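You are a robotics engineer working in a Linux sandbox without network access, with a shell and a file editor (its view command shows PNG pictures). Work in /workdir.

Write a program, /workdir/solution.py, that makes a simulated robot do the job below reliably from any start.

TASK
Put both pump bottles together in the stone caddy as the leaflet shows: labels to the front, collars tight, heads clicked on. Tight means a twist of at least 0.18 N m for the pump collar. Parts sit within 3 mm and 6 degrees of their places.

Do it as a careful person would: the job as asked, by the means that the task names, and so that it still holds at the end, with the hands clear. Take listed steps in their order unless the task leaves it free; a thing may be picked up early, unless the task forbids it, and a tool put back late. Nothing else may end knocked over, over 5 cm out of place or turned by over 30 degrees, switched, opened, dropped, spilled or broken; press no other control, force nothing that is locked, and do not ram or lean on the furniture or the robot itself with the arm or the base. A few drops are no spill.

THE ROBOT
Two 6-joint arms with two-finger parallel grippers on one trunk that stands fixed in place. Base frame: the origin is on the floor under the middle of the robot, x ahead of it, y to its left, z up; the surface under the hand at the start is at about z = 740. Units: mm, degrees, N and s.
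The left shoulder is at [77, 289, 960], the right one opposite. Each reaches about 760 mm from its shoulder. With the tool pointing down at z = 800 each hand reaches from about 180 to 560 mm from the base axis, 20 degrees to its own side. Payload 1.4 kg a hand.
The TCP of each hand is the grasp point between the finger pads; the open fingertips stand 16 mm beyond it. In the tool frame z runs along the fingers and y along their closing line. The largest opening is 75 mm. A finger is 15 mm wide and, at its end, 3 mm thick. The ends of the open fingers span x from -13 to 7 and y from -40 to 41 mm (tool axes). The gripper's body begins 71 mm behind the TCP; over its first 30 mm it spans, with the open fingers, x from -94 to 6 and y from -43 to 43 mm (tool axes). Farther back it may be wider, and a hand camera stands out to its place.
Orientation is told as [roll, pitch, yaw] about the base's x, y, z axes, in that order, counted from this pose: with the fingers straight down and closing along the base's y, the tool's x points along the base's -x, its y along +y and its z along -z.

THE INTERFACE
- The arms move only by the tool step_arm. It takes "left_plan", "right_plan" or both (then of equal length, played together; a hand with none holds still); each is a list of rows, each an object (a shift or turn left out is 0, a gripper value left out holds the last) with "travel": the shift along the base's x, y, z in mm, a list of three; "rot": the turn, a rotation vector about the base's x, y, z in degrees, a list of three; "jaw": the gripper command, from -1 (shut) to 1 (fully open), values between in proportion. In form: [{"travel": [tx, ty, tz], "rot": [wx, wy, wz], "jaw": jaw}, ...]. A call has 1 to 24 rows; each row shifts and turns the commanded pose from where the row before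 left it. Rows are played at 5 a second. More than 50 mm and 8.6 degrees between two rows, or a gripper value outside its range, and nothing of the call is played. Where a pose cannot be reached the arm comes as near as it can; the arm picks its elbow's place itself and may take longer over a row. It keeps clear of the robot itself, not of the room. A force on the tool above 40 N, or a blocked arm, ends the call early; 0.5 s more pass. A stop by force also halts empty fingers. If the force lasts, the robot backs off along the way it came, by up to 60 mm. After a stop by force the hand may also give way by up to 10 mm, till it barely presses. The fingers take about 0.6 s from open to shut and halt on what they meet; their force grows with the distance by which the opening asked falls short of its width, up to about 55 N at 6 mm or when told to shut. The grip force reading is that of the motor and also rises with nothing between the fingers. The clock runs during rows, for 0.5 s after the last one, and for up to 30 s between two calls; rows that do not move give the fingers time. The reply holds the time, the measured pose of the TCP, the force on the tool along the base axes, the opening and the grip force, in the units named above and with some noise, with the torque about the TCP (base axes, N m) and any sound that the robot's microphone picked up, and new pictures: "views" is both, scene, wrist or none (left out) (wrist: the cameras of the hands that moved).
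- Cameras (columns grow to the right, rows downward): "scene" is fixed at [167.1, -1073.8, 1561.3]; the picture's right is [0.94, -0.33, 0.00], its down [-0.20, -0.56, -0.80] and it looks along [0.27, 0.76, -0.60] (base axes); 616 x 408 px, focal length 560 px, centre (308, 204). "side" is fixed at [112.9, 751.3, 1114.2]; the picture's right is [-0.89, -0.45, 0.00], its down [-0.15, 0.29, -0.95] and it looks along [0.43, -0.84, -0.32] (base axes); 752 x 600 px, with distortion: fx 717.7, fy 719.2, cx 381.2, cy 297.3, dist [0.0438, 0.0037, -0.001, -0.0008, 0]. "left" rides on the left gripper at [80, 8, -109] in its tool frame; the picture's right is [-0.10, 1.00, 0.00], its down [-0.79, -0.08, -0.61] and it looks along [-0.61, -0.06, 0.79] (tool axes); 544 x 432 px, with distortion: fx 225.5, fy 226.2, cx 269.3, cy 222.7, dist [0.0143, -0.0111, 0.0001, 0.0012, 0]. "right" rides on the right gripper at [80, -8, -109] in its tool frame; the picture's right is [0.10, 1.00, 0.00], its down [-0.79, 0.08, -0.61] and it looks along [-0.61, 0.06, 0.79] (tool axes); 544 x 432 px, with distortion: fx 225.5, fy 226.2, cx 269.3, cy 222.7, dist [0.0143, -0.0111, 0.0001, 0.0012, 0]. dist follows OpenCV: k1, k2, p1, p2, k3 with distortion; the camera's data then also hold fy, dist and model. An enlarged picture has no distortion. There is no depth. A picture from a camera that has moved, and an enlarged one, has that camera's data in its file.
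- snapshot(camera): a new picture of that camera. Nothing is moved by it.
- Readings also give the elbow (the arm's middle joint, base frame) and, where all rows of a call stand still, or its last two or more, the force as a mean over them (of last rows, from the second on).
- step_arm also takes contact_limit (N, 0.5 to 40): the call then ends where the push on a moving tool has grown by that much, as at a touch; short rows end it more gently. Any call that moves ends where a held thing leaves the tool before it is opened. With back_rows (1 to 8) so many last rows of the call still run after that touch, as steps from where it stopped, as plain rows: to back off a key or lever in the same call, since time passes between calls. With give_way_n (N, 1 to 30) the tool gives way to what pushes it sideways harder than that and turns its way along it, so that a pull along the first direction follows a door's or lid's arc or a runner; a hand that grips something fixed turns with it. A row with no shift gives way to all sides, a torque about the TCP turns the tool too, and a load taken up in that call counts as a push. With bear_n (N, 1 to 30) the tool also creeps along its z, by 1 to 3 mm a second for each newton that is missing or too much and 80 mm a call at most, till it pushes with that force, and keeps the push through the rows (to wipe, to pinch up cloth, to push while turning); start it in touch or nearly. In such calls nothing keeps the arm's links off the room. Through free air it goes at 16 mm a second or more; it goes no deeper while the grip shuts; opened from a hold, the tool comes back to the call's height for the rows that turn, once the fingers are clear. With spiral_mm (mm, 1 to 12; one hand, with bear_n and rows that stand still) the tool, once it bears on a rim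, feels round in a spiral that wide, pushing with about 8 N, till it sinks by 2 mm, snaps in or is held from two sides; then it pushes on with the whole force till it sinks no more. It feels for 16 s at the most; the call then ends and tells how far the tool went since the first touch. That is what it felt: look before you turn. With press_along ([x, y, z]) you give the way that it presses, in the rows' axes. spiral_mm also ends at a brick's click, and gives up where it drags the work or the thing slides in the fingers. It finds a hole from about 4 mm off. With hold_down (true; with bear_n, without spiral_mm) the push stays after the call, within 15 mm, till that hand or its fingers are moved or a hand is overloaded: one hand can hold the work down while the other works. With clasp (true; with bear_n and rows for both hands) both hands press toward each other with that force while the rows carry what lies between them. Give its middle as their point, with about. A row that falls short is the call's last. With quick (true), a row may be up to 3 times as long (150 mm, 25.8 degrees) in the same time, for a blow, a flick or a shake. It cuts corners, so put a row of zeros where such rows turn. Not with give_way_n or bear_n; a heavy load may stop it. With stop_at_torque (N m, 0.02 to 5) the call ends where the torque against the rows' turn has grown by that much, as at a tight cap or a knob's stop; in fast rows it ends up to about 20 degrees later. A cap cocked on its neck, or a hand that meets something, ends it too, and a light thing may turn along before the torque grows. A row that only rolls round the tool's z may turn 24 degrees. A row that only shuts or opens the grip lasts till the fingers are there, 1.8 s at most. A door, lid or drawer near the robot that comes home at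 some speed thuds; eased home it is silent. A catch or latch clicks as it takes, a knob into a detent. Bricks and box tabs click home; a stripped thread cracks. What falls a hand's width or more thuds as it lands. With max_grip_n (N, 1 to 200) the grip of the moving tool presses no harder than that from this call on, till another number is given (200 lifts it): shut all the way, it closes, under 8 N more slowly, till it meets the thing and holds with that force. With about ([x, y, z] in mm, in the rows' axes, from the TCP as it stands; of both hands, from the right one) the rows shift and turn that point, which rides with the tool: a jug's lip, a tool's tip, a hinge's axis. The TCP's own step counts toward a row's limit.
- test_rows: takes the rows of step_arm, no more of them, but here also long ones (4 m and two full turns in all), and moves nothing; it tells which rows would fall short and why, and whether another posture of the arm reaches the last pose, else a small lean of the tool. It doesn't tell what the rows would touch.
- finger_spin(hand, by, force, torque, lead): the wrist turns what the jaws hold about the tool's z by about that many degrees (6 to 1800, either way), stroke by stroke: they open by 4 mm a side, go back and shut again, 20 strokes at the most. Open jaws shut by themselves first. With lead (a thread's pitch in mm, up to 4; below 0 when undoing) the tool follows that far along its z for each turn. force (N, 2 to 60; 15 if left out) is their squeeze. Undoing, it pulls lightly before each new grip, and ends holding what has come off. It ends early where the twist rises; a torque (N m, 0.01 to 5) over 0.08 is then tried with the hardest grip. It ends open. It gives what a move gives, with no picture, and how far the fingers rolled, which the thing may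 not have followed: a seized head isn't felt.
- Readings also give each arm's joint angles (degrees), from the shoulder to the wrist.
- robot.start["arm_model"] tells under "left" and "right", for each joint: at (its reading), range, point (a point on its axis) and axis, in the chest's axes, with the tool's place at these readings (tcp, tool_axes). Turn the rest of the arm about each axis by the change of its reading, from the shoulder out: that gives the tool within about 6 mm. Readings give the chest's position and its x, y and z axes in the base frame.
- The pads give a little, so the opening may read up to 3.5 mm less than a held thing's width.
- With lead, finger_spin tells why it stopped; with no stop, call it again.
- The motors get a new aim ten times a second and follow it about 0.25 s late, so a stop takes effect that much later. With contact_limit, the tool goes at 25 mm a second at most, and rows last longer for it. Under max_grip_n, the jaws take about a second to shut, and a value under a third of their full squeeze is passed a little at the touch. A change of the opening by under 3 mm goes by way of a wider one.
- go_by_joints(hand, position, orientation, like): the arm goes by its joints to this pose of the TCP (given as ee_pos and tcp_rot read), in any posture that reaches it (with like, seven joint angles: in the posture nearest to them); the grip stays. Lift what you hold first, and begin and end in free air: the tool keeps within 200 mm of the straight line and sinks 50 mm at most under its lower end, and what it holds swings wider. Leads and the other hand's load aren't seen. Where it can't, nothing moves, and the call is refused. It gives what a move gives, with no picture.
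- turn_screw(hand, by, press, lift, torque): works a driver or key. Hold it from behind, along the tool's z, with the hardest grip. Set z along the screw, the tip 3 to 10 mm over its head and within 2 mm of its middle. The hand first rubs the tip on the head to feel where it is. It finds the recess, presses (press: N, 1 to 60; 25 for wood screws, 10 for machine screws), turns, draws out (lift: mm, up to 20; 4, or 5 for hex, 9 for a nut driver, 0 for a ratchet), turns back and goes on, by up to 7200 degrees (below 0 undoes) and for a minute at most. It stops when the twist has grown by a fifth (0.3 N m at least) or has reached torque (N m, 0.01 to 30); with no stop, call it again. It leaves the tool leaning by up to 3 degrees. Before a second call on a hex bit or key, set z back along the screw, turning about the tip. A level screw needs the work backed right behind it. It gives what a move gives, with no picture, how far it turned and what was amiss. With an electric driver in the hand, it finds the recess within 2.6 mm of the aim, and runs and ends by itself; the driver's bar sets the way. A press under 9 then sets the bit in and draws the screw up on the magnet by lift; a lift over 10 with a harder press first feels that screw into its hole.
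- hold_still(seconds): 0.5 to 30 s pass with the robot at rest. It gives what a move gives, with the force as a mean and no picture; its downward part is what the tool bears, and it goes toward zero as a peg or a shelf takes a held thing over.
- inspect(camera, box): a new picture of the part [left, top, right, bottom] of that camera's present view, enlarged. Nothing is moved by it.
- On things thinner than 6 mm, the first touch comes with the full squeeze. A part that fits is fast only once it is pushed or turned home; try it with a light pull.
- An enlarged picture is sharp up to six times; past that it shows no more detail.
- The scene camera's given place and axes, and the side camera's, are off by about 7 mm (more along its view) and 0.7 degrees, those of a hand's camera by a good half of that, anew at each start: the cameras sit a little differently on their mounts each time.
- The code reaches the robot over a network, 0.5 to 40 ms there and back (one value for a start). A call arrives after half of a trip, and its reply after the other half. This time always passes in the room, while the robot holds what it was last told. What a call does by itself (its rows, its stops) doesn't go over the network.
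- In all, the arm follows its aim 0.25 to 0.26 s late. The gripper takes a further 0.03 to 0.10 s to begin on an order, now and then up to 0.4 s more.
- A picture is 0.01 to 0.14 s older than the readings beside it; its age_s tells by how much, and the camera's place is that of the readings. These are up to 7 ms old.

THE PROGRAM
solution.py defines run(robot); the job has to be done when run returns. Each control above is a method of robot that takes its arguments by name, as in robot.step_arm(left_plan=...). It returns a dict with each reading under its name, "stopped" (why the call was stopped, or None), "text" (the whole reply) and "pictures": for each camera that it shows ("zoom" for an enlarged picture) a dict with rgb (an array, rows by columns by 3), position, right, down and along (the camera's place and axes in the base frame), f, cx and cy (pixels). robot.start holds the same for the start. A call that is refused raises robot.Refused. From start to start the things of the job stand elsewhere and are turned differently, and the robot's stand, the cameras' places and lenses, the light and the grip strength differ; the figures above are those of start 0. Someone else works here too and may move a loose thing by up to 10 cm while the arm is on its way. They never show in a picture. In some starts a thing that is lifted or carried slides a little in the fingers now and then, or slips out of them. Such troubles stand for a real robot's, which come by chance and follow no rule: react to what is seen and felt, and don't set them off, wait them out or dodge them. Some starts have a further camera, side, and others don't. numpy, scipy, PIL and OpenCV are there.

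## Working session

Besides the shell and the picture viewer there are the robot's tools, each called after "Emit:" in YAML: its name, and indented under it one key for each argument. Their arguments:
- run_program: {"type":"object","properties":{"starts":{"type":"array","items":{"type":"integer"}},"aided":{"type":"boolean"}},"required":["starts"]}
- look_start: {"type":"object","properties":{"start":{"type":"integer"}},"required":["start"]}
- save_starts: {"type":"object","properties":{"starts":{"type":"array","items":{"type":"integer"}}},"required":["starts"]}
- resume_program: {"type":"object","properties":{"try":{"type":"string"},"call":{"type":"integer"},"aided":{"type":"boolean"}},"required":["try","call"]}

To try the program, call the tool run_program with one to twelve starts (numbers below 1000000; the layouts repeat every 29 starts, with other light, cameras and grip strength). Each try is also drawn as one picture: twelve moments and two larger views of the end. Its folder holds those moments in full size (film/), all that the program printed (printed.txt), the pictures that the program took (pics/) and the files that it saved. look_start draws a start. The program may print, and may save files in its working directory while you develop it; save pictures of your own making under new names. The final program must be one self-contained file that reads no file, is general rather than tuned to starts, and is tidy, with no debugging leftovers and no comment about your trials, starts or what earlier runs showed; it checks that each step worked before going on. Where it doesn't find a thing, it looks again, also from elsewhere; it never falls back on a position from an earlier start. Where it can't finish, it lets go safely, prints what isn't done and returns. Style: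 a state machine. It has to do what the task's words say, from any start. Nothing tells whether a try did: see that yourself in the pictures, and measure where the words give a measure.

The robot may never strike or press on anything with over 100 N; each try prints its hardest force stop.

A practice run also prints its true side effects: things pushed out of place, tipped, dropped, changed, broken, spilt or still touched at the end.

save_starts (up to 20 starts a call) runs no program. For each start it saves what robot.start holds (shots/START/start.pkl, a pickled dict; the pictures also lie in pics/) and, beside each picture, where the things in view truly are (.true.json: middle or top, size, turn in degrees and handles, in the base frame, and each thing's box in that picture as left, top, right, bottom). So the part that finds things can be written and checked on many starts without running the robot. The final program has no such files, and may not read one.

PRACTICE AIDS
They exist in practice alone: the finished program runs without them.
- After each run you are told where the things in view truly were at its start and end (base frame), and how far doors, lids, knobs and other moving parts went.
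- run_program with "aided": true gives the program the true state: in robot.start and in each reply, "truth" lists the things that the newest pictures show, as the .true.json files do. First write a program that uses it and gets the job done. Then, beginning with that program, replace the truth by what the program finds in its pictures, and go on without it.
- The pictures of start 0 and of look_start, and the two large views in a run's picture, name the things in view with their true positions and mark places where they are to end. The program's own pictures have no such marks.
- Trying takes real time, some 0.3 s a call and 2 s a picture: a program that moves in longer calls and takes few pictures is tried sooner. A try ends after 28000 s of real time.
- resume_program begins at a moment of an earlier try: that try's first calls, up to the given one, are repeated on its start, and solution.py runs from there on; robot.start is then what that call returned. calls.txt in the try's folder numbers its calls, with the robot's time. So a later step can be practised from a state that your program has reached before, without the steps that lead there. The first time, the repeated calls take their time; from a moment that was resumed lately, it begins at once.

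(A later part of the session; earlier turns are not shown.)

Emit:
run_program:
  starts: [1010,1011,1012,1002,1004,1005]
  aided: true

```text
start 1010: the program ran to its end; ended at 873 s after 705 calls; force stops 0; side effects: none; picture: runs/035_start1010/film.png
truly, at the start (base frame, mm): stone caddy middle [532.0, -30.0, 756.0], turned -56.0 degrees; hand wash bottle middle [514.0, 158.0, 794.0], turned -58.0 degrees; pump barrel middle [598.0, -528.0, 752.0], turned 97.0 degrees; pump spring middle [366.0, -384.0, 753.0], turned 71.0 degrees; pump piston middle [386.0, -87.0, 764.0], turned 9.0 degrees; dish soap bottle middle [692.0, 248.0, 794.0], turned -93.0 degrees; pump barrel middle [695.0, -82.0, 752.0], turned -157.0 degrees; pump spring middle [486.0, -364.0, 753.0], turned 96.0 degrees; pump piston middle [540.0, -425.0, 764.0], turned -172.0 degrees; pump collar middle [365.0, 23.0, 755.0], turned -93.0 degrees; pump head middle [462.0, 280.0, 752.0], turned -134.0 degrees; pump collar middle [372.0, 87.0, 755.0], turned -23.0 degrees; pump head middle [379.0, 304.0, 752.0], turned -57.0 degrees; pump stand middle [622.0, -265.0, 778.0], turned -90.0 degrees
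truly, at the end (base frame, mm): stone caddy middle [532.0, -30.0, 756.0], turned -56.0 degrees; hand wash bottle middle [503.0, 12.0, 802.0], turned -56.0 degrees; pump barrel middle [562.0, -73.0, 815.0], turned 53.0 degrees; pump spring middle [563.0, -73.0, 843.0], turned 64.0 degrees; pump piston middle [503.0, 13.0, 880.0], turned 62.0 degrees; dish soap bottle middle [562.0, -74.0, 802.0], turned -56.0 degrees; pump barrel middle [503.0, 13.0, 815.0], turned 56.0 degrees; pump spring middle [504.0, 12.0, 843.0], turned 102.0 degrees; pump piston middle [562.0, -73.0, 880.0], turned -74.0 degrees; pump collar middle [562.0, -74.0, 858.0], turned -132.0 degrees; pump head middle [553.0, -80.0, 906.0], turned -55.0 degrees; pump collar middle [503.0, 12.0, 858.0], turned -83.0 degrees; pump head middle [494.0, 7.0, 906.0], turned -55.0 degrees
Setback in confirm: the label of the amber bottle is not at the front.
Setback in carry: the right arm was stopped: the held thing left the tool (injected).
Setback in approach: the spring is not where it was.
Both pump bottles are put together.

start 1011: the program ran to its end; ended at 1062 s after 870 calls; force stops 0; side effects: none; picture: runs/035_start1011/film.png
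truly, at the start (base frame, mm): stone caddy middle [528.0, -166.0, 756.0], turned 42.0 degrees; hand wash bottle middle [651.0, 52.0, 794.0], turned 73.0 degrees; pump barrel middle [324.0, -343.0, 752.0], turned 6.0 degrees; pump spring middle [404.0, -20.0, 753.0], turned 127.0 degrees; pump piston middle [389.0, -137.0, 764.0], turned -44.0 degrees; dish soap bottle middle [476.0, 32.0, 794.0], turned -77.0 degrees; pump barrel middle [409.0, -442.0, 752.0], turned -25.0 degrees; pump spring middle [652.0, -342.0, 753.0], turned -26.0 degrees; pump piston middle [388.0, -304.0, 764.0], turned -83.0 degrees; pump collar middle [346.0, -4.0, 755.0], turned -66.0 degrees; pump head middle [360.0, 178.0, 752.0], turned -80.0 degrees; pump collar middle [322.0, 75.0, 755.0], turned -103.0 degrees; pump head middle [469.0, 271.0, 752.0], turned -108.0 degrees; pump stand middle [572.0, -365.0, 778.0], turned -90.0 degrees
truly, at the end (base frame, mm): stone caddy middle [529.0, -166.0, 756.0], turned 42.0 degrees; hand wash bottle middle [490.0, -201.0, 802.0], turned 40.0 degrees; pump barrel middle [490.0, -201.0, 815.0], turned 29.0 degrees; pump piston middle [490.0, -201.0, 880.0], turned -132.0 degrees; dish soap bottle middle [568.0, -132.0, 802.0], turned 40.0 degrees; pump barrel middle [568.0, -132.0, 815.0], turned 62.0 degrees; pump spring middle [488.0, -201.0, 843.0], turned 121.0 degrees; pump piston middle [568.0, -132.0, 880.0], turned -92.0 degrees; pump collar middle [490.0, -200.0, 858.0], turned -121.0 degrees; pump head middle [497.0, -209.0, 906.0], turned 41.0 degrees; pump collar middle [568.0, -132.0, 858.0], turned -65.0 degrees; pump head middle [575.0, -140.0, 906.0], turned 41.0 degrees; pump stand middle [572.0, -365.0, 778.0], turned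 -90.0 degrees
Setback in confirm: the label of the green bottle is not at the front.
Setback in insert: the amber does not go in.
Setback in insert: the amber does not go in.
Setback in carry: the right arm was stopped: the held thing left the tool (injected).
Both pump bottles are put together.

start 1012: the program ran to its end; ended at 753 s after 620 calls; force stops 0; side effects: none; picture: runs/035_start1012/film.png
truly, at the start (base frame, mm): stone caddy middle [462.0, 7.0, 756.0], turned -80.0 degrees; hand wash bottle middle [608.0, 123.0, 794.0], turned -111.0 degrees; pump barrel middle [389.0, -190.0, 752.0], turned -138.0 degrees; pump spring middle [462.0, -244.0, 753.0], turned 149.0 degrees; pump piston middle [507.0, -158.0, 764.0], turned -43.0 degrees; dish soap bottle middle [527.0, 344.0, 794.0], turned -124.0 degrees; pump barrel middle [576.0, -74.0, 752.0], turned 178.0 degrees; pump spring middle [654.0, -293.0, 753.0], turned -133.0 degrees; pump piston middle [518.0, -366.0, 764.0], turned -76.0 degrees; pump collar middle [336.0, 132.0, 755.0], turned -121.0 degrees; pump head middle [372.0, 344.0, 752.0], turned -90.0 degrees; pump collar middle [383.0, 226.0, 755.0], turned -116.0 degrees; pump head middle [497.0, 435.0, 752.0], turned -63.0 degrees; pump stand middle [572.0, -215.0, 778.0], turned -90.0 degrees
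truly, at the end (base frame, mm): stone caddy middle [462.0, 8.0, 756.0], turned -80.0 degrees; hand wash bottle middle [453.0, 59.0, 802.0], turned -81.0 degrees; pump barrel middle [471.0, -44.0, 815.0], turned 54.0 degrees; pump piston middle [453.0, 59.0, 880.0], turned -25.0 degrees; dish soap bottle middle [471.0, -44.0, 802.0], turned -81.0 degrees; pump barrel middle [453.0, 59.0, 815.0], turned 12.0 degrees; pump piston middle [472.0, -44.0, 880.0], turned 20.0 degrees; pump collar middle [453.0, 59.0, 858.0], turned 179.0 degrees; pump head middle [443.0, 57.0, 907.0], turned -80.0 degrees; pump collar middle [471.0, -44.0, 858.0], turned -69.0 degrees; pump head middle [461.0, -46.0, 906.0], turned -80.0 degrees; pump stand middle [572.0, -215.0, 778.0], turned -90.0 degrees
Setback in confirm: the label of the amber bottle is not at the front.
Setback in carry: the right arm was stopped: the held thing left the tool (injected).
Both pump bottles are put together.

start 1002: the program ran to its end; ended at 1271 s after 1062 calls; force stops 0; side effects: none; picture: runs/035_start1002/film.png
truly, at the start (base frame, mm): stone caddy middle [475.0, -58.0, 756.0], turned 171.0 degrees; hand wash bottle middle [533.0, 92.0, 794.0], turned -119.0 degrees; pump barrel middle [664.0, -385.0, 752.0], turned 168.0 degrees; pump spring middle [585.0, -190.0, 753.0], turned 56.0 degrees; pump piston middle [326.0, -370.0, 764.0], turned -49.0 degrees; dish soap bottle middle [511.0, 190.0, 794.0], turned -94.0 degrees; pump barrel middle [533.0, -470.0, 752.0], turned 104.0 degrees; pump spring middle [308.0, -170.0, 753.0], turned 170.0 degrees; pump piston middle [457.0, -416.0, 764.0], turned -117.0 degrees; pump collar middle [413.0, 59.0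, 755.0], turned 20.0 degrees; pump head middle [527.0, 261.0, 752.0], turned -94.0 degrees; pump collar middle [324.0, 159.0, 755.0], turned -106.0 degrees; pump head middle [488.0, 350.0, 752.0], turned -60.0 degrees; pump stand middle [572.0, -315.0, 778.0], turned -90.0 degrees; leaflet middle [720.0, -18.0, 873.0], turned -91.0 degrees
truly, at the end (base frame, mm): stone caddy middle [475.0, -58.0, 756.0], turned 171.0 degrees; hand wash bottle middle [526.0, -66.0, 802.0], turned 170.0 degrees; pump barrel middle [526.0, -66.0, 815.0], turned 159.0 degrees; pump spring middle [422.0, -52.0, 843.0], turned 165.0 degrees; pump piston middle [526.0, -66.0, 880.0], turned 27.0 degrees; dish soap bottle middle [423.0, -50.0, 802.0], turned 170.0 degrees; pump barrel middle [423.0, -51.0, 815.0], turned 158.0 degrees; pump spring middle [527.0, -66.0, 843.0], turned 153.0 degrees; pump piston middle [423.0, -51.0, 880.0], turned -175.0 degrees; pump collar middle [526.0, -66.0, 858.0], turned -1.0 degrees; pump head middle [528.0, -56.0, 906.0], turned 172.0 degrees; pump collar middle [423.0, -50.0, 858.0], turned -89.0 degrees; pump head middle [425.0, -41.0, 906.0], turned 171.0 degrees; pump stand middle [571.0, -313.0, 778.0], turned -90.0 degrees
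Setback in carry: the left arm was stopped: the held thing left the tool (injected).
Setback in insert: the amber is not seen where it should be.
Setback in approach: the barrel is not where it was.
Setback in approach: the spring is not where it was.
Setback in approach: the spring is not where it was.
Setback in carry: the right arm was stopped: the held thing left the tool (injected).
Both pump bottles are put together.

start 1004: the program ran to its end; ended at 996 s after 1134 calls; force stops 0; side effects: none; picture: runs/035_start1004/film.png
truly, at the start (base frame, mm): stone caddy middle [600.0, -12.0, 756.0], turned -94.0 degrees; hand wash bottle middle [760.0, 59.0, 794.0], turned -57.0 degrees; pump barrel middle [544.0, -216.0, 752.0], turned 69.0 degrees; pump spring middle [471.0, -97.0, 753.0], turned 173.0 degrees; pump piston middle [710.0, -97.0, 764.0], turned -151.0 degrees; dish soap bottle middle [663.0, 255.0, 794.0], turned -114.0 degrees; pump barrel middle [554.0, -405.0, 752.0], turned 179.0 degrees; pump spring middle [757.0, -319.0, 753.0], turned 158.0 degrees; pump piston middle [416.0, -138.0, 764.0], turned -106.0 degrees; pump collar middle [436.0, -25.0, 755.0], turned -12.0 degrees; pump head middle [555.0, 262.0, 752.0], turned -110.0 degrees; pump collar middle [494.0, 179.0, 755.0], turned 24.0 degrees; pump head middle [445.0, 314.0, 752.0], turned -59.0 degrees; pump stand middle [672.0, -265.0, 778.0], turned -90.0 degrees
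truly, at the end (base frame, mm): stone caddy middle [600.0, -12.0, 756.0], turned -94.0 degrees; hand wash bottle middle [603.0, 40.0, 802.0], turned -94.0 degrees; pump barrel middle [603.0, 39.0, 815.0], turned 108.0 degrees; pump piston middle [603.0, 39.0, 880.0], turned -163.0 degrees; dish soap bottle middle [596.0, -64.0, 802.0], turned -95.0 degrees; pump barrel middle [817.0, -31.0, 751.0], turned 11.0 degrees; pump piston middle [458.0, 51.0, 764.0], turned -53.0 degrees; pump collar middle [436.0, -25.0, 755.0], turned -12.0 degrees; pump head middle [555.0, 262.0, 752.0], turned -110.0 degrees; pump collar middle [494.0, 179.0, 755.0], turned 24.0 degrees; pump head middle [445.0, 314.0, 752.0], turned -59.0 degrees
Setback in set_down: the stand did not stay where it was put.
Setback in carry: the right arm was stopped: the held thing left the tool (injected).
Setback in insert: the barrel is not seen where it should be.
Setback in insert: the barrel is not seen where it should be.
Setback in insert: the barrel is not seen where it should be.
Setback in insert: the barrel is not seen where it should be.
Setback in insert: the barrel is not seen where it should be.
Setback in carry: the right arm was stopped: stopped in row 16 (right hand): the held thing left the tool; the commanded pose is now the measured one.
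Setback in approach: the piston is not where it was.
Setback in insert: the barrel is not seen where it should be.
Setback in insert: the barrel is not seen where it should be.
Setback in insert: the barrel is not seen where it should be.
Setback in insert: the barrel is not seen where it should be.
Setback in insert: the barrel is not seen where it should be.
Setback in insert: the barrel is not seen where it should be.
Setback in insert: the barrel is not seen where it should be.
Setback in insert: the barrel is not seen where it should be.
Setback in insert: the barrel is not seen where it should be.
Setback in insert: the barrel is not seen where it should be.
Setback in insert: the barrel is not seen where it should be.
Setback in insert: the barrel is not seen where it should be.
Setback in insert: the barrel is not seen where it should be.
Setback in insert: the barrel is not seen where it should be.
Setback in carry: there is no place for the piston in this grip.
Not done: the collar is not in place on the amber side; the head is not in place on the amber side; the piston is not in place on the green side; the collar is not in place on the green side; the head is not in place on the green side.

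start 1005: the program ran to its end; ended at 907 s after 746 calls; force stops 0; side effects: none; picture: runs/035_start1005/film.png
truly, at the start (base frame, mm): stone caddy middle [427.0, -218.0, 756.0], turned -101.0 degrees; hand wash bottle middle [537.0, -65.0, 794.0], turned 84.0 degrees; pump barrel middle [599.0, -220.0, 752.0], turned 110.0 degrees; pump spring middle [541.0, -508.0, 753.0], turned 127.0 degrees; pump piston middle [321.0, -433.0, 764.0], turned -21.0 degrees; dish soap bottle middle [460.0, 78.0, 794.0], turned 148.0 degrees; pump barrel middle [411.0, -490.0, 752.0], turned 161.0 degrees; pump spring middle [509.0, -436.0, 753.0], turned 50.0 degrees; pump piston middle [555.0, -582.0, 764.0], turned -175.0 degrees; pump collar middle [380.0, -41.0, 755.0], turned 60.0 degrees; pump head middle [440.0, 169.0, 752.0], turned -102.0 degrees; pump collar middle [353.0, 112.0, 755.0], turned 142.0 degrees; pump head middle [330.0, 254.0, 752.0], turned -89.0 degrees; pump stand middle [572.0, -365.0, 778.0], turned -90.0 degrees
truly, at the end (base frame, mm): stone caddy middle [427.0, -218.0, 756.0], turned -101.0 degrees; hand wash bottle middle [437.0, -167.0, 802.0], turned -102.0 degrees; pump barrel middle [418.0, -269.0, 815.0], turned 10.0 degrees; pump piston middle [437.0, -166.0, 880.0], turned -49.0 degrees; dish soap bottle middle [418.0, -269.0, 802.0], turned -102.0 degrees; pump barrel middle [437.0, -166.0, 815.0], turned 74.0 degrees; pump piston middle [418.0, -269.0, 880.0], turned 145.0 degrees; pump collar middle [418.0, -269.0, 858.0], turned 137.0 degrees; pump head middle [426.0, -164.0, 906.0], turned -101.0 degrees; pump collar middle [437.0, -167.0, 858.0], turned 90.0 degrees; pump head middle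 [407.0, -267.0, 906.0], turned -101.0 degrees; pump stand middle [572.0, -365.0, 778.0], turned -90.0 degrees
Setback in carry: the right arm was stopped: the held thing left the tool (injected).
Setback in carry: the right arm was stopped: the held thing left the tool (injected).
Both pump bottles are put together.
```

```bash
cd /workdir && grep -n "MOVE\|SETBACK\|SEAT\|FAULT\|== peer" runs/035_start1004/log.txt | sed -n 1,22p | cut -c1-170; echo; grep -n "MOVE\|SETBACK\|SEAT\|FAULT" runs/035_start1011/log.txt | sed -n 1,18p | cut -c1-170
```

```text
155:[90 t44 c37] MOVE stand amber right hold 0 cost 14.02 final False lean 36.0 from [ 675. -265.  778.] to [ 637. -466.] pick [ 4. 66. 45. 36.  3.  0.]
178:[105 t62 c37] MOVE stand amber right hold 0 cost 1.95 final False lean 20.74 from [ 687. -266.  795.] to [ 644. -470.] pick [ 4. 67. 37. 42.  3. -0.]
193:[115 t73 c37] SETBACK set_down the stand did not stay where it was put
214:[129 t75 c41] MOVE spring amber right hold 2 cost 7.01 final False lean 56.0 from [ 762. -319.  753.] to [457.  54.] pick [-1. 83. 32. 11.  0. -4.]
250:[152 t101 c44] MOVE amber amber left hold 0 cost 1.7 final True lean 78.0 from [762.  59. 794.] to [604.  39.] pick [-17.  75.  51. -26.   8.  -0.]
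352:[206 t163 c47] SEAT amber [-0.5 -0.1  0.8  0.3  0.8  1.6] tilt 0.81 False
354:[206 t163 c48] MOVE stand green right hold 0 cost 4.8 final False lean 42.0 from [ 631. -465.  778.] to [ 674. -269.] pick [-13.  55.  68.  19.  12.   9.]
391:[230 t191 c49] MOVE green green left hold 0 cost 0.48 final True lean 54.0 from [663. 257. 794.] to [598. -63.] pick [ 3. 55. 67. 15. 36. 32.]
458:[264 t226 c51] SEAT green [-0.2 -0.1  0.4  0.1 -0.1 -0.1] tilt 0.11 False
460:[264 t226 c54] MOVE barrel amber right hold 0 cost 0.68 final True lean 58.0 from [ 556. -408.  752.] to [604.  40.] pick [  6.  66.  63.  51.  28. -85.]
481:[278 t248 c54] FAULT ['barrel', 0.5] at [ 639.7 -128.9  950.3]
482:[278 t248 c54] SETBACK carry the right arm was stopped: the held thing left the tool (injected)
523:[310 t271 c61] == peer
669:[322 t289 c75] SEAT barrel [-0.5  0.3 14.   0.5  0.6 -0.1] tilt 0.8 False
671:[322 t289 c78] MOVE barrel amber right hold 0 cost 2.22 final False lean 120.0 from [ 545. -217.  752.] to [ 438. -355.] pick [11. 53. 83. 14. 19. 24.]
702:[341 t320 c80] MOVE barrel amber right hold 0 cost 0.69 final True lean 60.0 from [ 456. -305.  752.] to [603.  40.] pick [ 19.  63.  67.  63.  23. -52.]
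768:[369 t352 c83] SEAT barrel [   0.5   -0.3   14.1    0.2   -0.6 -149.7] tilt 0.43 False
770:[369 t352 c85] MOVE spring amber left hold 0 cost 0.49 final True lean 42.0 from [458.  55. 753.] to [604.  41.] pick [-30.  37. 117. -17.  10.  11.]
872:[398 t386 c100] SEAT spring [  0.   0.  82.   0.   0. 140.] tilt 0.0 False
874:[398 t386 c101] MOVE spring green right hold 0 cost 0.49 final True lean 42.0 from [473. -97. 753.] to [597. -63.] pick [ 27.  37. 118. -14.   2.  -2.]
901:[413 t418 c104] SETBACK insert the barrel is not seen where it should be
920:[428 t421 c107] MOVE spring green right hold 0 cost 0.49 final True lean 41.91 from [598. -64. 917.] to [598. -63.] pick [ 22.  49.  54.  39.  -9. -15.]

126:[60 t38 c28] FAULT ['turngreen', 180]
128:[60 t38 c30] MOVE spring green right hold 2 cost 7.1 final False lean 30.0 from [ 650. -338.  753.] to [ 478. -419.] pick [ -5.  67.  50.  33.  -3. -10.]
145:[71 t56 c32] MOVE spring green right hold 2 cost 1.54 final False lean 28.85 from [ 652. -338.  791.] to [ 478. -419.] pick [-4. 68. 42. 41. -3. -9.]
161:[80 t68 c35] MOVE green green right hold 0 cost 0.08 final True lean 30.0 from [474.  37. 794.] to [ 565. -127.] pick [ 36.  48.  68.  39. -17. -37.]
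227:[112 t99 c36] SETBACK confirm the label of the green bottle is not at the front
243:[124 t103 c42] MOVE green green right hold 0 cost 1.68 final False lean -42.0 from [ 565. -126.  802.] to [ 358. -219.] pick [  3.  58.  63.  51. -40.  98.]
274:[143 t134 c44] MOVE green green right hold 0 cost 0.13 final True lean 30.0 from [ 357. -219.  794.] to [ 565. -126.] pick [  8.   5. 132.  24. -22. -52.]
341:[176 t163 c45] SEAT green [-0.4 -0.8  0.1 -0.4  0.1  0.5] tilt 0.39 False
343:[176 t163 c46] MOVE amber amber left hold 0 cost 0.48 final True lean 54.0 from [648.  59. 794.] to [ 487. -195.] pick [-23.  53.  74.  -3.   0.  -2.]
457:[233 t229 c48] SETBACK insert the amber does not go in
475:[247 t232 c51] MOVE amber amber left hold 0 cost 0.56 final True lean 57.25 from [ 484. -195.  839.] to [ 486. -196.] pick [-49.  51.  66.   3.   3.  -1.]
570:[290 t280 c53] SETBACK insert the amber does not go in
588:[304 t283 c56] MOVE amber amber left hold 0 cost 0.65 final True lean 60.21 from [ 485. -194.  839.] to [ 486. -195.] pick [-49.  50.  72.  -4.   4.  -0.]
705:[357 t340 c59] SEAT amber [-0.8  0.9 -0.2  0.9 -0.  -0.1] tilt 0.93 False
707:[357 t340 c62] MOVE barrel green right hold 0 cost 0.47 final True lean 54.0 from [ 406. -438.  752.] to [ 564. -127.] pick [-46.  52.  93.  47. -26.  63.]
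778:[390 t382 c64] SEAT barrel [ 0.1  0.1 14.   0.2 -0.1 20.4] tilt 0.18 False
780:[390 t382 c66] MOVE barrel amber right hold 0 cost 0.47 final True lean 54.0 from [ 320. -339.  752.] to [ 485. -195.] pick [-36.  45. 107.  48. -20.  41.]
847:[418 t416 c68] SEAT barrel [ 0.3 -0.5 14.  -0.4 -0.2 -0.1] tilt 0.44 False
```

```bash
cd /workdir && sed -n 352,400p runs/035_start1011/log.txt | cut -c1-170 | sed 's/  */ /g'
```

```text
[182 t173 c46] amber at [646.7 57.7 794.3] tilt 0.1 yaw 74.2 TRUE d=[-4.3 5.7 0.3] tilt 0 yaw 73.0
[183 t174 c46] left 1 rows [-1.1 -2.2 -2.9] -> [643.8 48.9 857.4] F [ 5.2 -1.2 0.4] T [0.01, 0.08, -0.06] gap 48.1 0.0 left joints allow a turn about the tool's z
[184 t175 c46] left 1 rows [-0.4 -0.3 -0.3] -> [643. 48.6 855.7] F [ 2.2 -0.4 0.7] T [0.01, 0.04, -0.04] gap 48.1 0.0 left joints allow a turn about the tool's z
[184 t175 c46] == grasp
[185 t176 c46] left 1 rows [0 0 0] {'max_grip_n': 55} -> [644.9 48. 858.6] F [-4.4 2.9 0.5] T [-0.08, -0.06, -0.01] gap 31.5 53.8 left joints allow a turn about 
[186 t178 c46] left 4 rows [ 2.3 0.3 42.3] -> [643.3 49.1 895.5] F [ 4.4 -2. -2.1] T [0.0, -0.08, -0.02] gap 31.5 54.7 left joints allow a turn about the tool's 
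[187 t178 c46] fit 106 left amber m0.91 s0.80 x1 step [-0.4 -1.8 1.4 -1.1 0. -1.6] scale 2.8
[187 t178 c46] amber at [644.9 58.3 831.9] tilt 0.5 yaw 72.8 TRUE d=[-3.1 3.3 1.9] tilt 1 yaw 78.0
[187 t178 c46] == carry
[188 t182 c46] left 18 rows [-160.3 -251.8 14.4] -> [ 484.6 -201.8 913.4] F [-0.9 0.4 3. ] T [0.04, 0.04, -0.01] gap 31.5 53.8 left joints allow a turn about t
[189 t182 c47] fit 107 left amber m0.91 s0.77 x2 step [ 1. 3.2 -0.1 1.1 -0.4 -0.6] scale 2.8
[189 t182 c47] amber at [ 485.3 -191.7 845.9] tilt 0.3 yaw 39.4 TRUE d=[-8.7 3.3 -1.1] tilt 1 yaw 45.0
[189 t182 c47] == insert
[190 t183 c47] left 2 rows [ 1.5 -2.4 -3.5] -> [ 485.7 -204.3 908.2] F [-3.4 6.1 -0.3] T [-0.04, -0.01, -0.05] gap 31.5 54.3 left joints allow a turn about the to
[191 t183 c47] fit 108 left caddy m0.99 s0.29 x3 step [-5. 1.5 0. -0. 0.5 -0.4] scale 2.9
[191 t183 c47] caddy at [ 524.4 -160.9 755.7] tilt 0.1 yaw 41.7 TRUE d=[-3.6 5.1 -0.3] tilt 0 yaw 42.0
[191 t183 c47] fit 109 left amber m0.90 s0.77 x0 step [ 0. 0. 0.1 -0.2 0. -0.3] scale 2.7
[191 t183 c47] amber at [ 490. -192.3 841.5] tilt 0.6 yaw 41.9 TRUE d=[-5. 5.7 0.5] tilt 1 yaw 47.0
[192 t184 c47] left 1 rows [-4. -2. -3.2] -> [ 482.4 -207.3 906.4] F [ 1.8 -2.1 0. ] T [0.03, 0.07, 0.0] gap 31.5 54.7 left joints allow a turn about the tool's
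[193 t185 c47] left 1 rows [-0.4 0.3 -0.7] -> [ 481.7 -206. 903.5] F [ 2.7 -2.7 0.8] T [0.02, 0.03, 0.02] gap 31.5 54.2 left joints allow a turn about the tool'
[194 t185 c47] left 1 rows [-0.1 -0.2 0.5] -> [ 481.7 -206. 903.2] F [ 1.5 -1.6 -0.1] T [0.02, 0.01, -0.01] gap 31.5 54.6 left joints allow a turn about the tool
[195 t186 c47] left 1 rows [-0.1 -0.2 0.6] -> [ 481.4 -206.3 903.3] F [-0.2 1. -0.8] T [0.0, 0.0, 0.02] gap 31.5 53.9 left joints allow a turn about the tool's 
[196 t187 c47] left 1 rows [-0. -0.2 -5.4] -> [ 481.3 -207.3 900.9] F [-0.1 0.7 1.2] T [0.04, -0.03, 0.0] gap 31.5 54.6 left joints allow a turn about the tool'
[197 t187 c47] fit 110 left caddy m1.00 s0.29 x1 step [-0.2 0.1 -0.5 0.1 0.2 -0.2] scale 3.2
[197 t187 c47] caddy at [ 524.5 -160.9 755.7] tilt 0.2 yaw 41.6 TRUE d=[-3.5 5.1 -0.3] tilt 0 yaw 42.0
[197 t187 c47] fit 111 left amber m0.90 s0.77 x0 step [-0.1 0.1 0.1 -0. 0.1 -0.2] scale 2.9
[197 t187 c47] amber at [ 485.6 -195.4 834. ] tilt 0.6 yaw 41.7 TRUE d=[-5.4 5.6 -0. ] tilt 0 yaw 47.0
[198 t187 c47] fit 112 scene caddy m0.97 s0.59 x0 step [ 0.1 -1.2 1.4 -0.2 -0. 0. ] scale 2.7
[198 t187 c47] caddy at [ 524.8 -160.9 755.7] tilt 0.2 yaw 41.7 TRUE d=[-3.2 5.1 -0.3] tilt 0 yaw 42.0
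[198 t187 c47] fit 113 scene amber m0.72 s0.86 x6 step [ 0.1 -1.6 2.1 1.2 0. 1.7] scale 2.9
[198 t187 c47] amber at [ 486.7 -195.6 833.6] tilt 0.4 yaw 43.1 TRUE d=[-4.3 5.4 -0.4] tilt 0 yaw 47.0
[199 t187 c47] fit 114 side caddy m0.98 s0.54 x0 step [ 1. 1.7 0.9 0.1 -0. 0. ] scale 3.2
[199 t187 c47] caddy at [ 524.9 -160.8 755.7] tilt 0.2 yaw 41.7 TRUE d=[-3.1 5.2 -0.3] tilt 0 yaw 42.0
[199 t187 c47] fit 115 side amber m0.86 s0.75 x2 step [-2.7 -4.2 -1. 0. 0. -0.1] scale 3.2
[199 t187 c47] amber at [ 486.8 -195.8 834.1] tilt 0.4 yaw 43.0 TRUE d=[-4.2 5.2 0.1] tilt 0 yaw 47.0
[200 t188 c47] left 1 rows [-1.3 1.6 -4.3] -> [ 479.5 -205.5 893.9] F [ 3.5 -5.6 -0.4] T [0.05, 0.07, -0.01] gap 31.5 53.6 left joints allow a turn about the tool
[201 t189 c47] left 1 rows [0.2 0.1 0.6] -> [ 479.5 -205.4 893.7] F [ 2.9 -4.3 -0.8] T [0.01, 0.0, -0.01] gap 31.5 54.0 left joints allow a turn about the tool's z
[202 t190 c47] left 1 rows [0.2 0.1 0.7] -> [ 480.1 -206.2 895.9] F [-1.3 1.5 -0.8] T [0.02, 0.0, 0.05] gap 31.5 54.4 left joints allow a turn about the tool's z 
[203 t190 c47] left 1 rows [-0. 0.4 -0.2] -> [ 479.1 -205.2 894.4] F [ 2.9 -2.6 -0.2] T [0.02, -0.01, 0.02] gap 31.5 54.4 left joints allow a turn about the tool
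[204 t193 c47] left 12 rows [ 0.3 -0.1 -8.6] -> [ 480.9 -205. 889.2] F [-0.6 1.4 4.1] T [0.15, 0.14, 0.0] gap 31.5 53.9 left joints allow a turn about the tool'
[205 t196 c47] left 12 rows [-0. -0.1 -9. ] -> [ 481.1 -206.7 887.9] F [-2.1 3.2 8.4] T [0.3, 0.32, -0.05] gap 31.5 54.3 left joints allow a turn about the tool
[206 t197 c47] left 3 rows [ 0.1 0.2 16. ] -> [ 480.6 -205.2 893.4] F [-0.1 0.1 -1.9] T [-0.04, 0.0, -0.03] gap 31.5 54.3 left joints allow a turn about the tool
[207 t197 c47] fit 116 side caddy m0.96 s0.54 x0 step [ 0.9 1.5 0.8 0.1 -0. 0. ] scale 3.1
[207 t197 c47] caddy at [ 524.9 -160.8 755.7] tilt 0.2 yaw 41.7 TRUE d=[-3.1 5.2 -0.3] tilt 0 yaw 42.0
[207 t197 c47] fit 117 side amber m0.89 s0.47 x4 step [-4.4 -0. -1.8 0.7 1.3 -0.1] scale 3.1
[207 t197 c47] amber at [ 484.5 -195.3 826.7] tilt 1.4 yaw 41.4 TRUE d=[-3.5 3.7 1.7] tilt 1 yaw 46.0
[208 t197 c47] fit 118 scene caddy m0.99 s0.58 x0 step [-0.1 -0.7 1.1 -0.3 -0. -0.1] scale 2.7
[208 t197 c47] caddy at [ 524.9 -160.8 755.7] tilt 0.2 yaw 41.7 TRUE d=[-3.1 5.2 -0.3] tilt 0 yaw 42.0
[208 t197 c47] fit 119 scene amber m0.84 s0.85 x4 step [ 1.1 1.4 0.8 1.6 -0.9 1.5] scale 2.9
```

```bash
cd /workdir && sed -n 523,669p runs/035_start1004/log.txt | sed 's/  */ /g' | cut -c1-130 | awk 'NR<14 || (NR>66 && NR<86) || NR>138'
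```

```text
[310 t271 c61] == peer
[311 t275 c61] left 12 rows [-359.4 294.5 37.7] -> [ 237. 331.4 1002.7] F [1.7 0.2 1.8] T [-0.05, -0.03, 0.02] gap 74.9 0.0 left j
[312 t278 c61] right 13 rows [363.3 311.2 -74.8] -> [597.1 -22.7 929. ] F [-6.5 -2.1 -2.4] T [-0.07, -0.06, -0.05] gap 75.1 0.1 ri
[315 t278 c61] fit 143 right amber m0.85 s0.51 x2 step [-1.1 -0.4 0.4 -0.2 -0.7 -0.4] scale 4.4
[315 t278 c61] amber at [603.2 40.6 802.9] tilt 0.3 yaw -91.7 TRUE d=[0.2 0.6 0.9] tilt 0 yaw -94.0
[315 t278 c61] fit 144 scene amber m0.89 s0.61 x1 step [ 0.6 -0.2 -1. -0.2 -0.3 -0.3] scale 2.9
[315 t278 c61] amber at [603.1 40.8 802.6] tilt 0.2 yaw -91.9 TRUE d=[0.1 0.8 0.6] tilt 0 yaw -94.0
[315 t278 c61] LETTERS amber scene [None, None, None, False] 
[315 t278 c62] fit 145 side amber m0.87 s0.50 x0 step [-0.9 0.3 -0.6 -0.2 0.1 0.2] scale 4.1
[315 t278 c62] amber at [603.1 40.8 802.5] tilt 0.2 yaw -91.9 TRUE d=[0.1 0.8 0.5] tilt 0 yaw -94.0
[315 t278 c62] LETTERS amber side [True, None, None, None] 
[315 t278 c62] fit 146 right barrel m0.38 s0.65 x4 step [-0.5 1.2 0.4 2.5 1. 0.1] scale 4.6
[315 t278 c62] fit 147 scene barrel m0.31 s0.44 x2 step [-0.1 -0.6 0.2 -1.2 -1.2 -0.2] scale 2.9
[319 t289 c68] fit 196 side barrel m0.16 s0.44 x3 step [-1. 0.7 -2. 0.8 1.1 0. ] scale 4.1
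[319 t289 c68] fit 197 right barrel m0.36 s0.80 x1 step [-1. -0.4 -0.2 -0.7 1.6 -0.1] scale 4.7
[319 t289 c68] fit 198 scene barrel m0.26 s0.48 x2 step [ 0.9 0.7 -1.1 1.1 -1.2 -0. ] scale 2.7
[319 t289 c68] fit 199 side barrel m0.11 s0.45 x2 step [ 1.7 -1.3 2.1 -1. -0.7 0.1] scale 4.1
[319 t289 c68] fit 200 right barrel m0.34 s0.81 x2 step [-1. 0.2 -0.2 0.5 1.6 -0.1] scale 4.8
[319 t289 c68] fit 201 scene barrel m0.21 s0.51 x0 step [ 0.5 -0.3 -0.6 -0.6 -0.3 -0. ] scale 2.7
[319 t289 c69] fit 202 side barrel m0.07 s0.47 x1 step [ 1.1 -0.9 1.4 -0.7 -0.3 -0. ] scale 4.2
[319 t289 c69] fit 203 right barrel m0.30 s0.81 x3 step [-1.3 0.4 -0.8 0.7 2. -0.1] scale 4.8
[319 t289 c69] fit 204 scene barrel m0.24 s0.53 x1 step [-2. -0.2 2.1 -0. 0.9 0. ] scale 2.7
[319 t289 c69] fit 205 side barrel m0.09 s0.48 x1 step [-0.8 0.3 -1.1 0.1 0.7 -0. ] scale 4.2
[319 t289 c69] fit 206 right barrel m0.31 s0.80 x4 step [-1.5 0.3 -0.6 0.5 2.5 -0. ] scale 4.9
[319 t289 c69] fit 207 scene barrel m0.20 s0.54 x0 step [ 0.5 0.4 -0.8 0.5 -0.1 0.1] scale 2.7
[319 t289 c69] fit 208 side barrel m0.11 s0.51 x0 step [-0.3 0.4 -0.6 0.6 0. 0.1] scale 4.2
[319 t289 c69] fit 209 right barrel m0.24 s0.81 x2 step [ 0.4 1.1 -0.3 1.9 -0.5 -0.2] scale 4.9
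[319 t289 c69] fit 210 scene barrel m0.20 s0.55 x2 step [ 1. 0.6 -1.3 1.1 -1.3 0.1] scale 2.7
[319 t289 c69] fit 211 side barrel m0.08 s0.55 x0 step [ 0.3 0.1 0. 0.5 -0.1 0. ] scale 4.2
[319 t289 c70] fit 212 right barrel m0.18 s0.81 x3 step [ 0.1 1.4 -0.4 2.3 -0.1 -0.1] scale 5.0
[319 t289 c70] fit 213 scene barrel m0.24 s0.58 x1 step [ 0.5 0.7 -0.6 1.2 -0.2 -0. ] scale 2.7
[319 t289 c70] fit 214 side barrel m0.07 s0.57 x0 step [ 0.4 -0. 0.3 0.4 -0.2 0. ] scale 4.2
[322 t289 c75] fit 262 side barrel m0.05 s0.64 x0 step [-0.2 -0. -0.6 0.3 0. 0. ] scale 4.2
[322 t289 c75] fit 263 right barrel m0.74 s0.79 x0 step [-0.5 0.3 0.4 0.6 0.7 0.1] scale 4.6
[322 t289 c75] fit 264 scene barrel m0.28 s0.37 x1 step [ 1.3 0.2 -2.2 0.1 -0.6 0.1] scale 2.7
[322 t289 c75] fit 265 side barrel m0.10 s0.33 x1 step [-0.7 0.6 -1. 0.6 0.5 -0. ] scale 4.1
[322 t289 c75] fit 266 right barrel m0.74 s0.79 x0 step [-0.5 0.3 0.4 0.6 0.7 0.1] scale 4.6
[322 t289 c75] barrel at [597. -63.2 815.5] tilt 0.6 yaw -93.8 TRUE d=[ 53. 152.8 63.5] tilt 84 yaw 69.0
[322 t289 c75] fit 267 scene barrel m0.18 s0.32 x1 step [ 1.4 0.1 -1.8 -0. -0.4 0. ] scale 2.7
[322 t289 c75] fit 268 side barrel m0.14 s0.35 x0 step [-0.1 0.2 -0.3 0.1 -0. -0. ] scale 4.1
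[322 t289 c75] SEAT barrel [-0.5 0.3 14. 0.5 0.6 -0.1] tilt 0.8 False
```

```bash
cd /workdir && cp -r src old/v7 && wc -l src/*.py && ls dev runs | tail -40
```

```text
   112 src/00_head.py
   242 src/10_shapes.py
   269 src/20_vision.py
    98 src/30_arm.py
   247 src/40_belief.py
   132 src/45_scene.py
   304 src/50_rig.py
   368 src/55_plan.py
   280 src/60_find.py
   550 src/70_job.py
  2602 total
031_start35
031_start37
031_start38
031_start41
031_start42
031_start43
031_start44
031_start45
031_start46
031_start47
031_start48
031_start50
032_start1000
032_start1001
032_start1002
032_start1003
032_start1004
032_start1005
032_start1006
032_start1007
032_start1008
032_start1009
034_start102
034_start105
034_start56
034_start59
034_start64
034_start65
034_start68
034_start73
034_start76
034_start88
034_start93
034_start94
035_start1002
035_start1004
035_start1005
035_start1010
035_start1011
035_start1012
```

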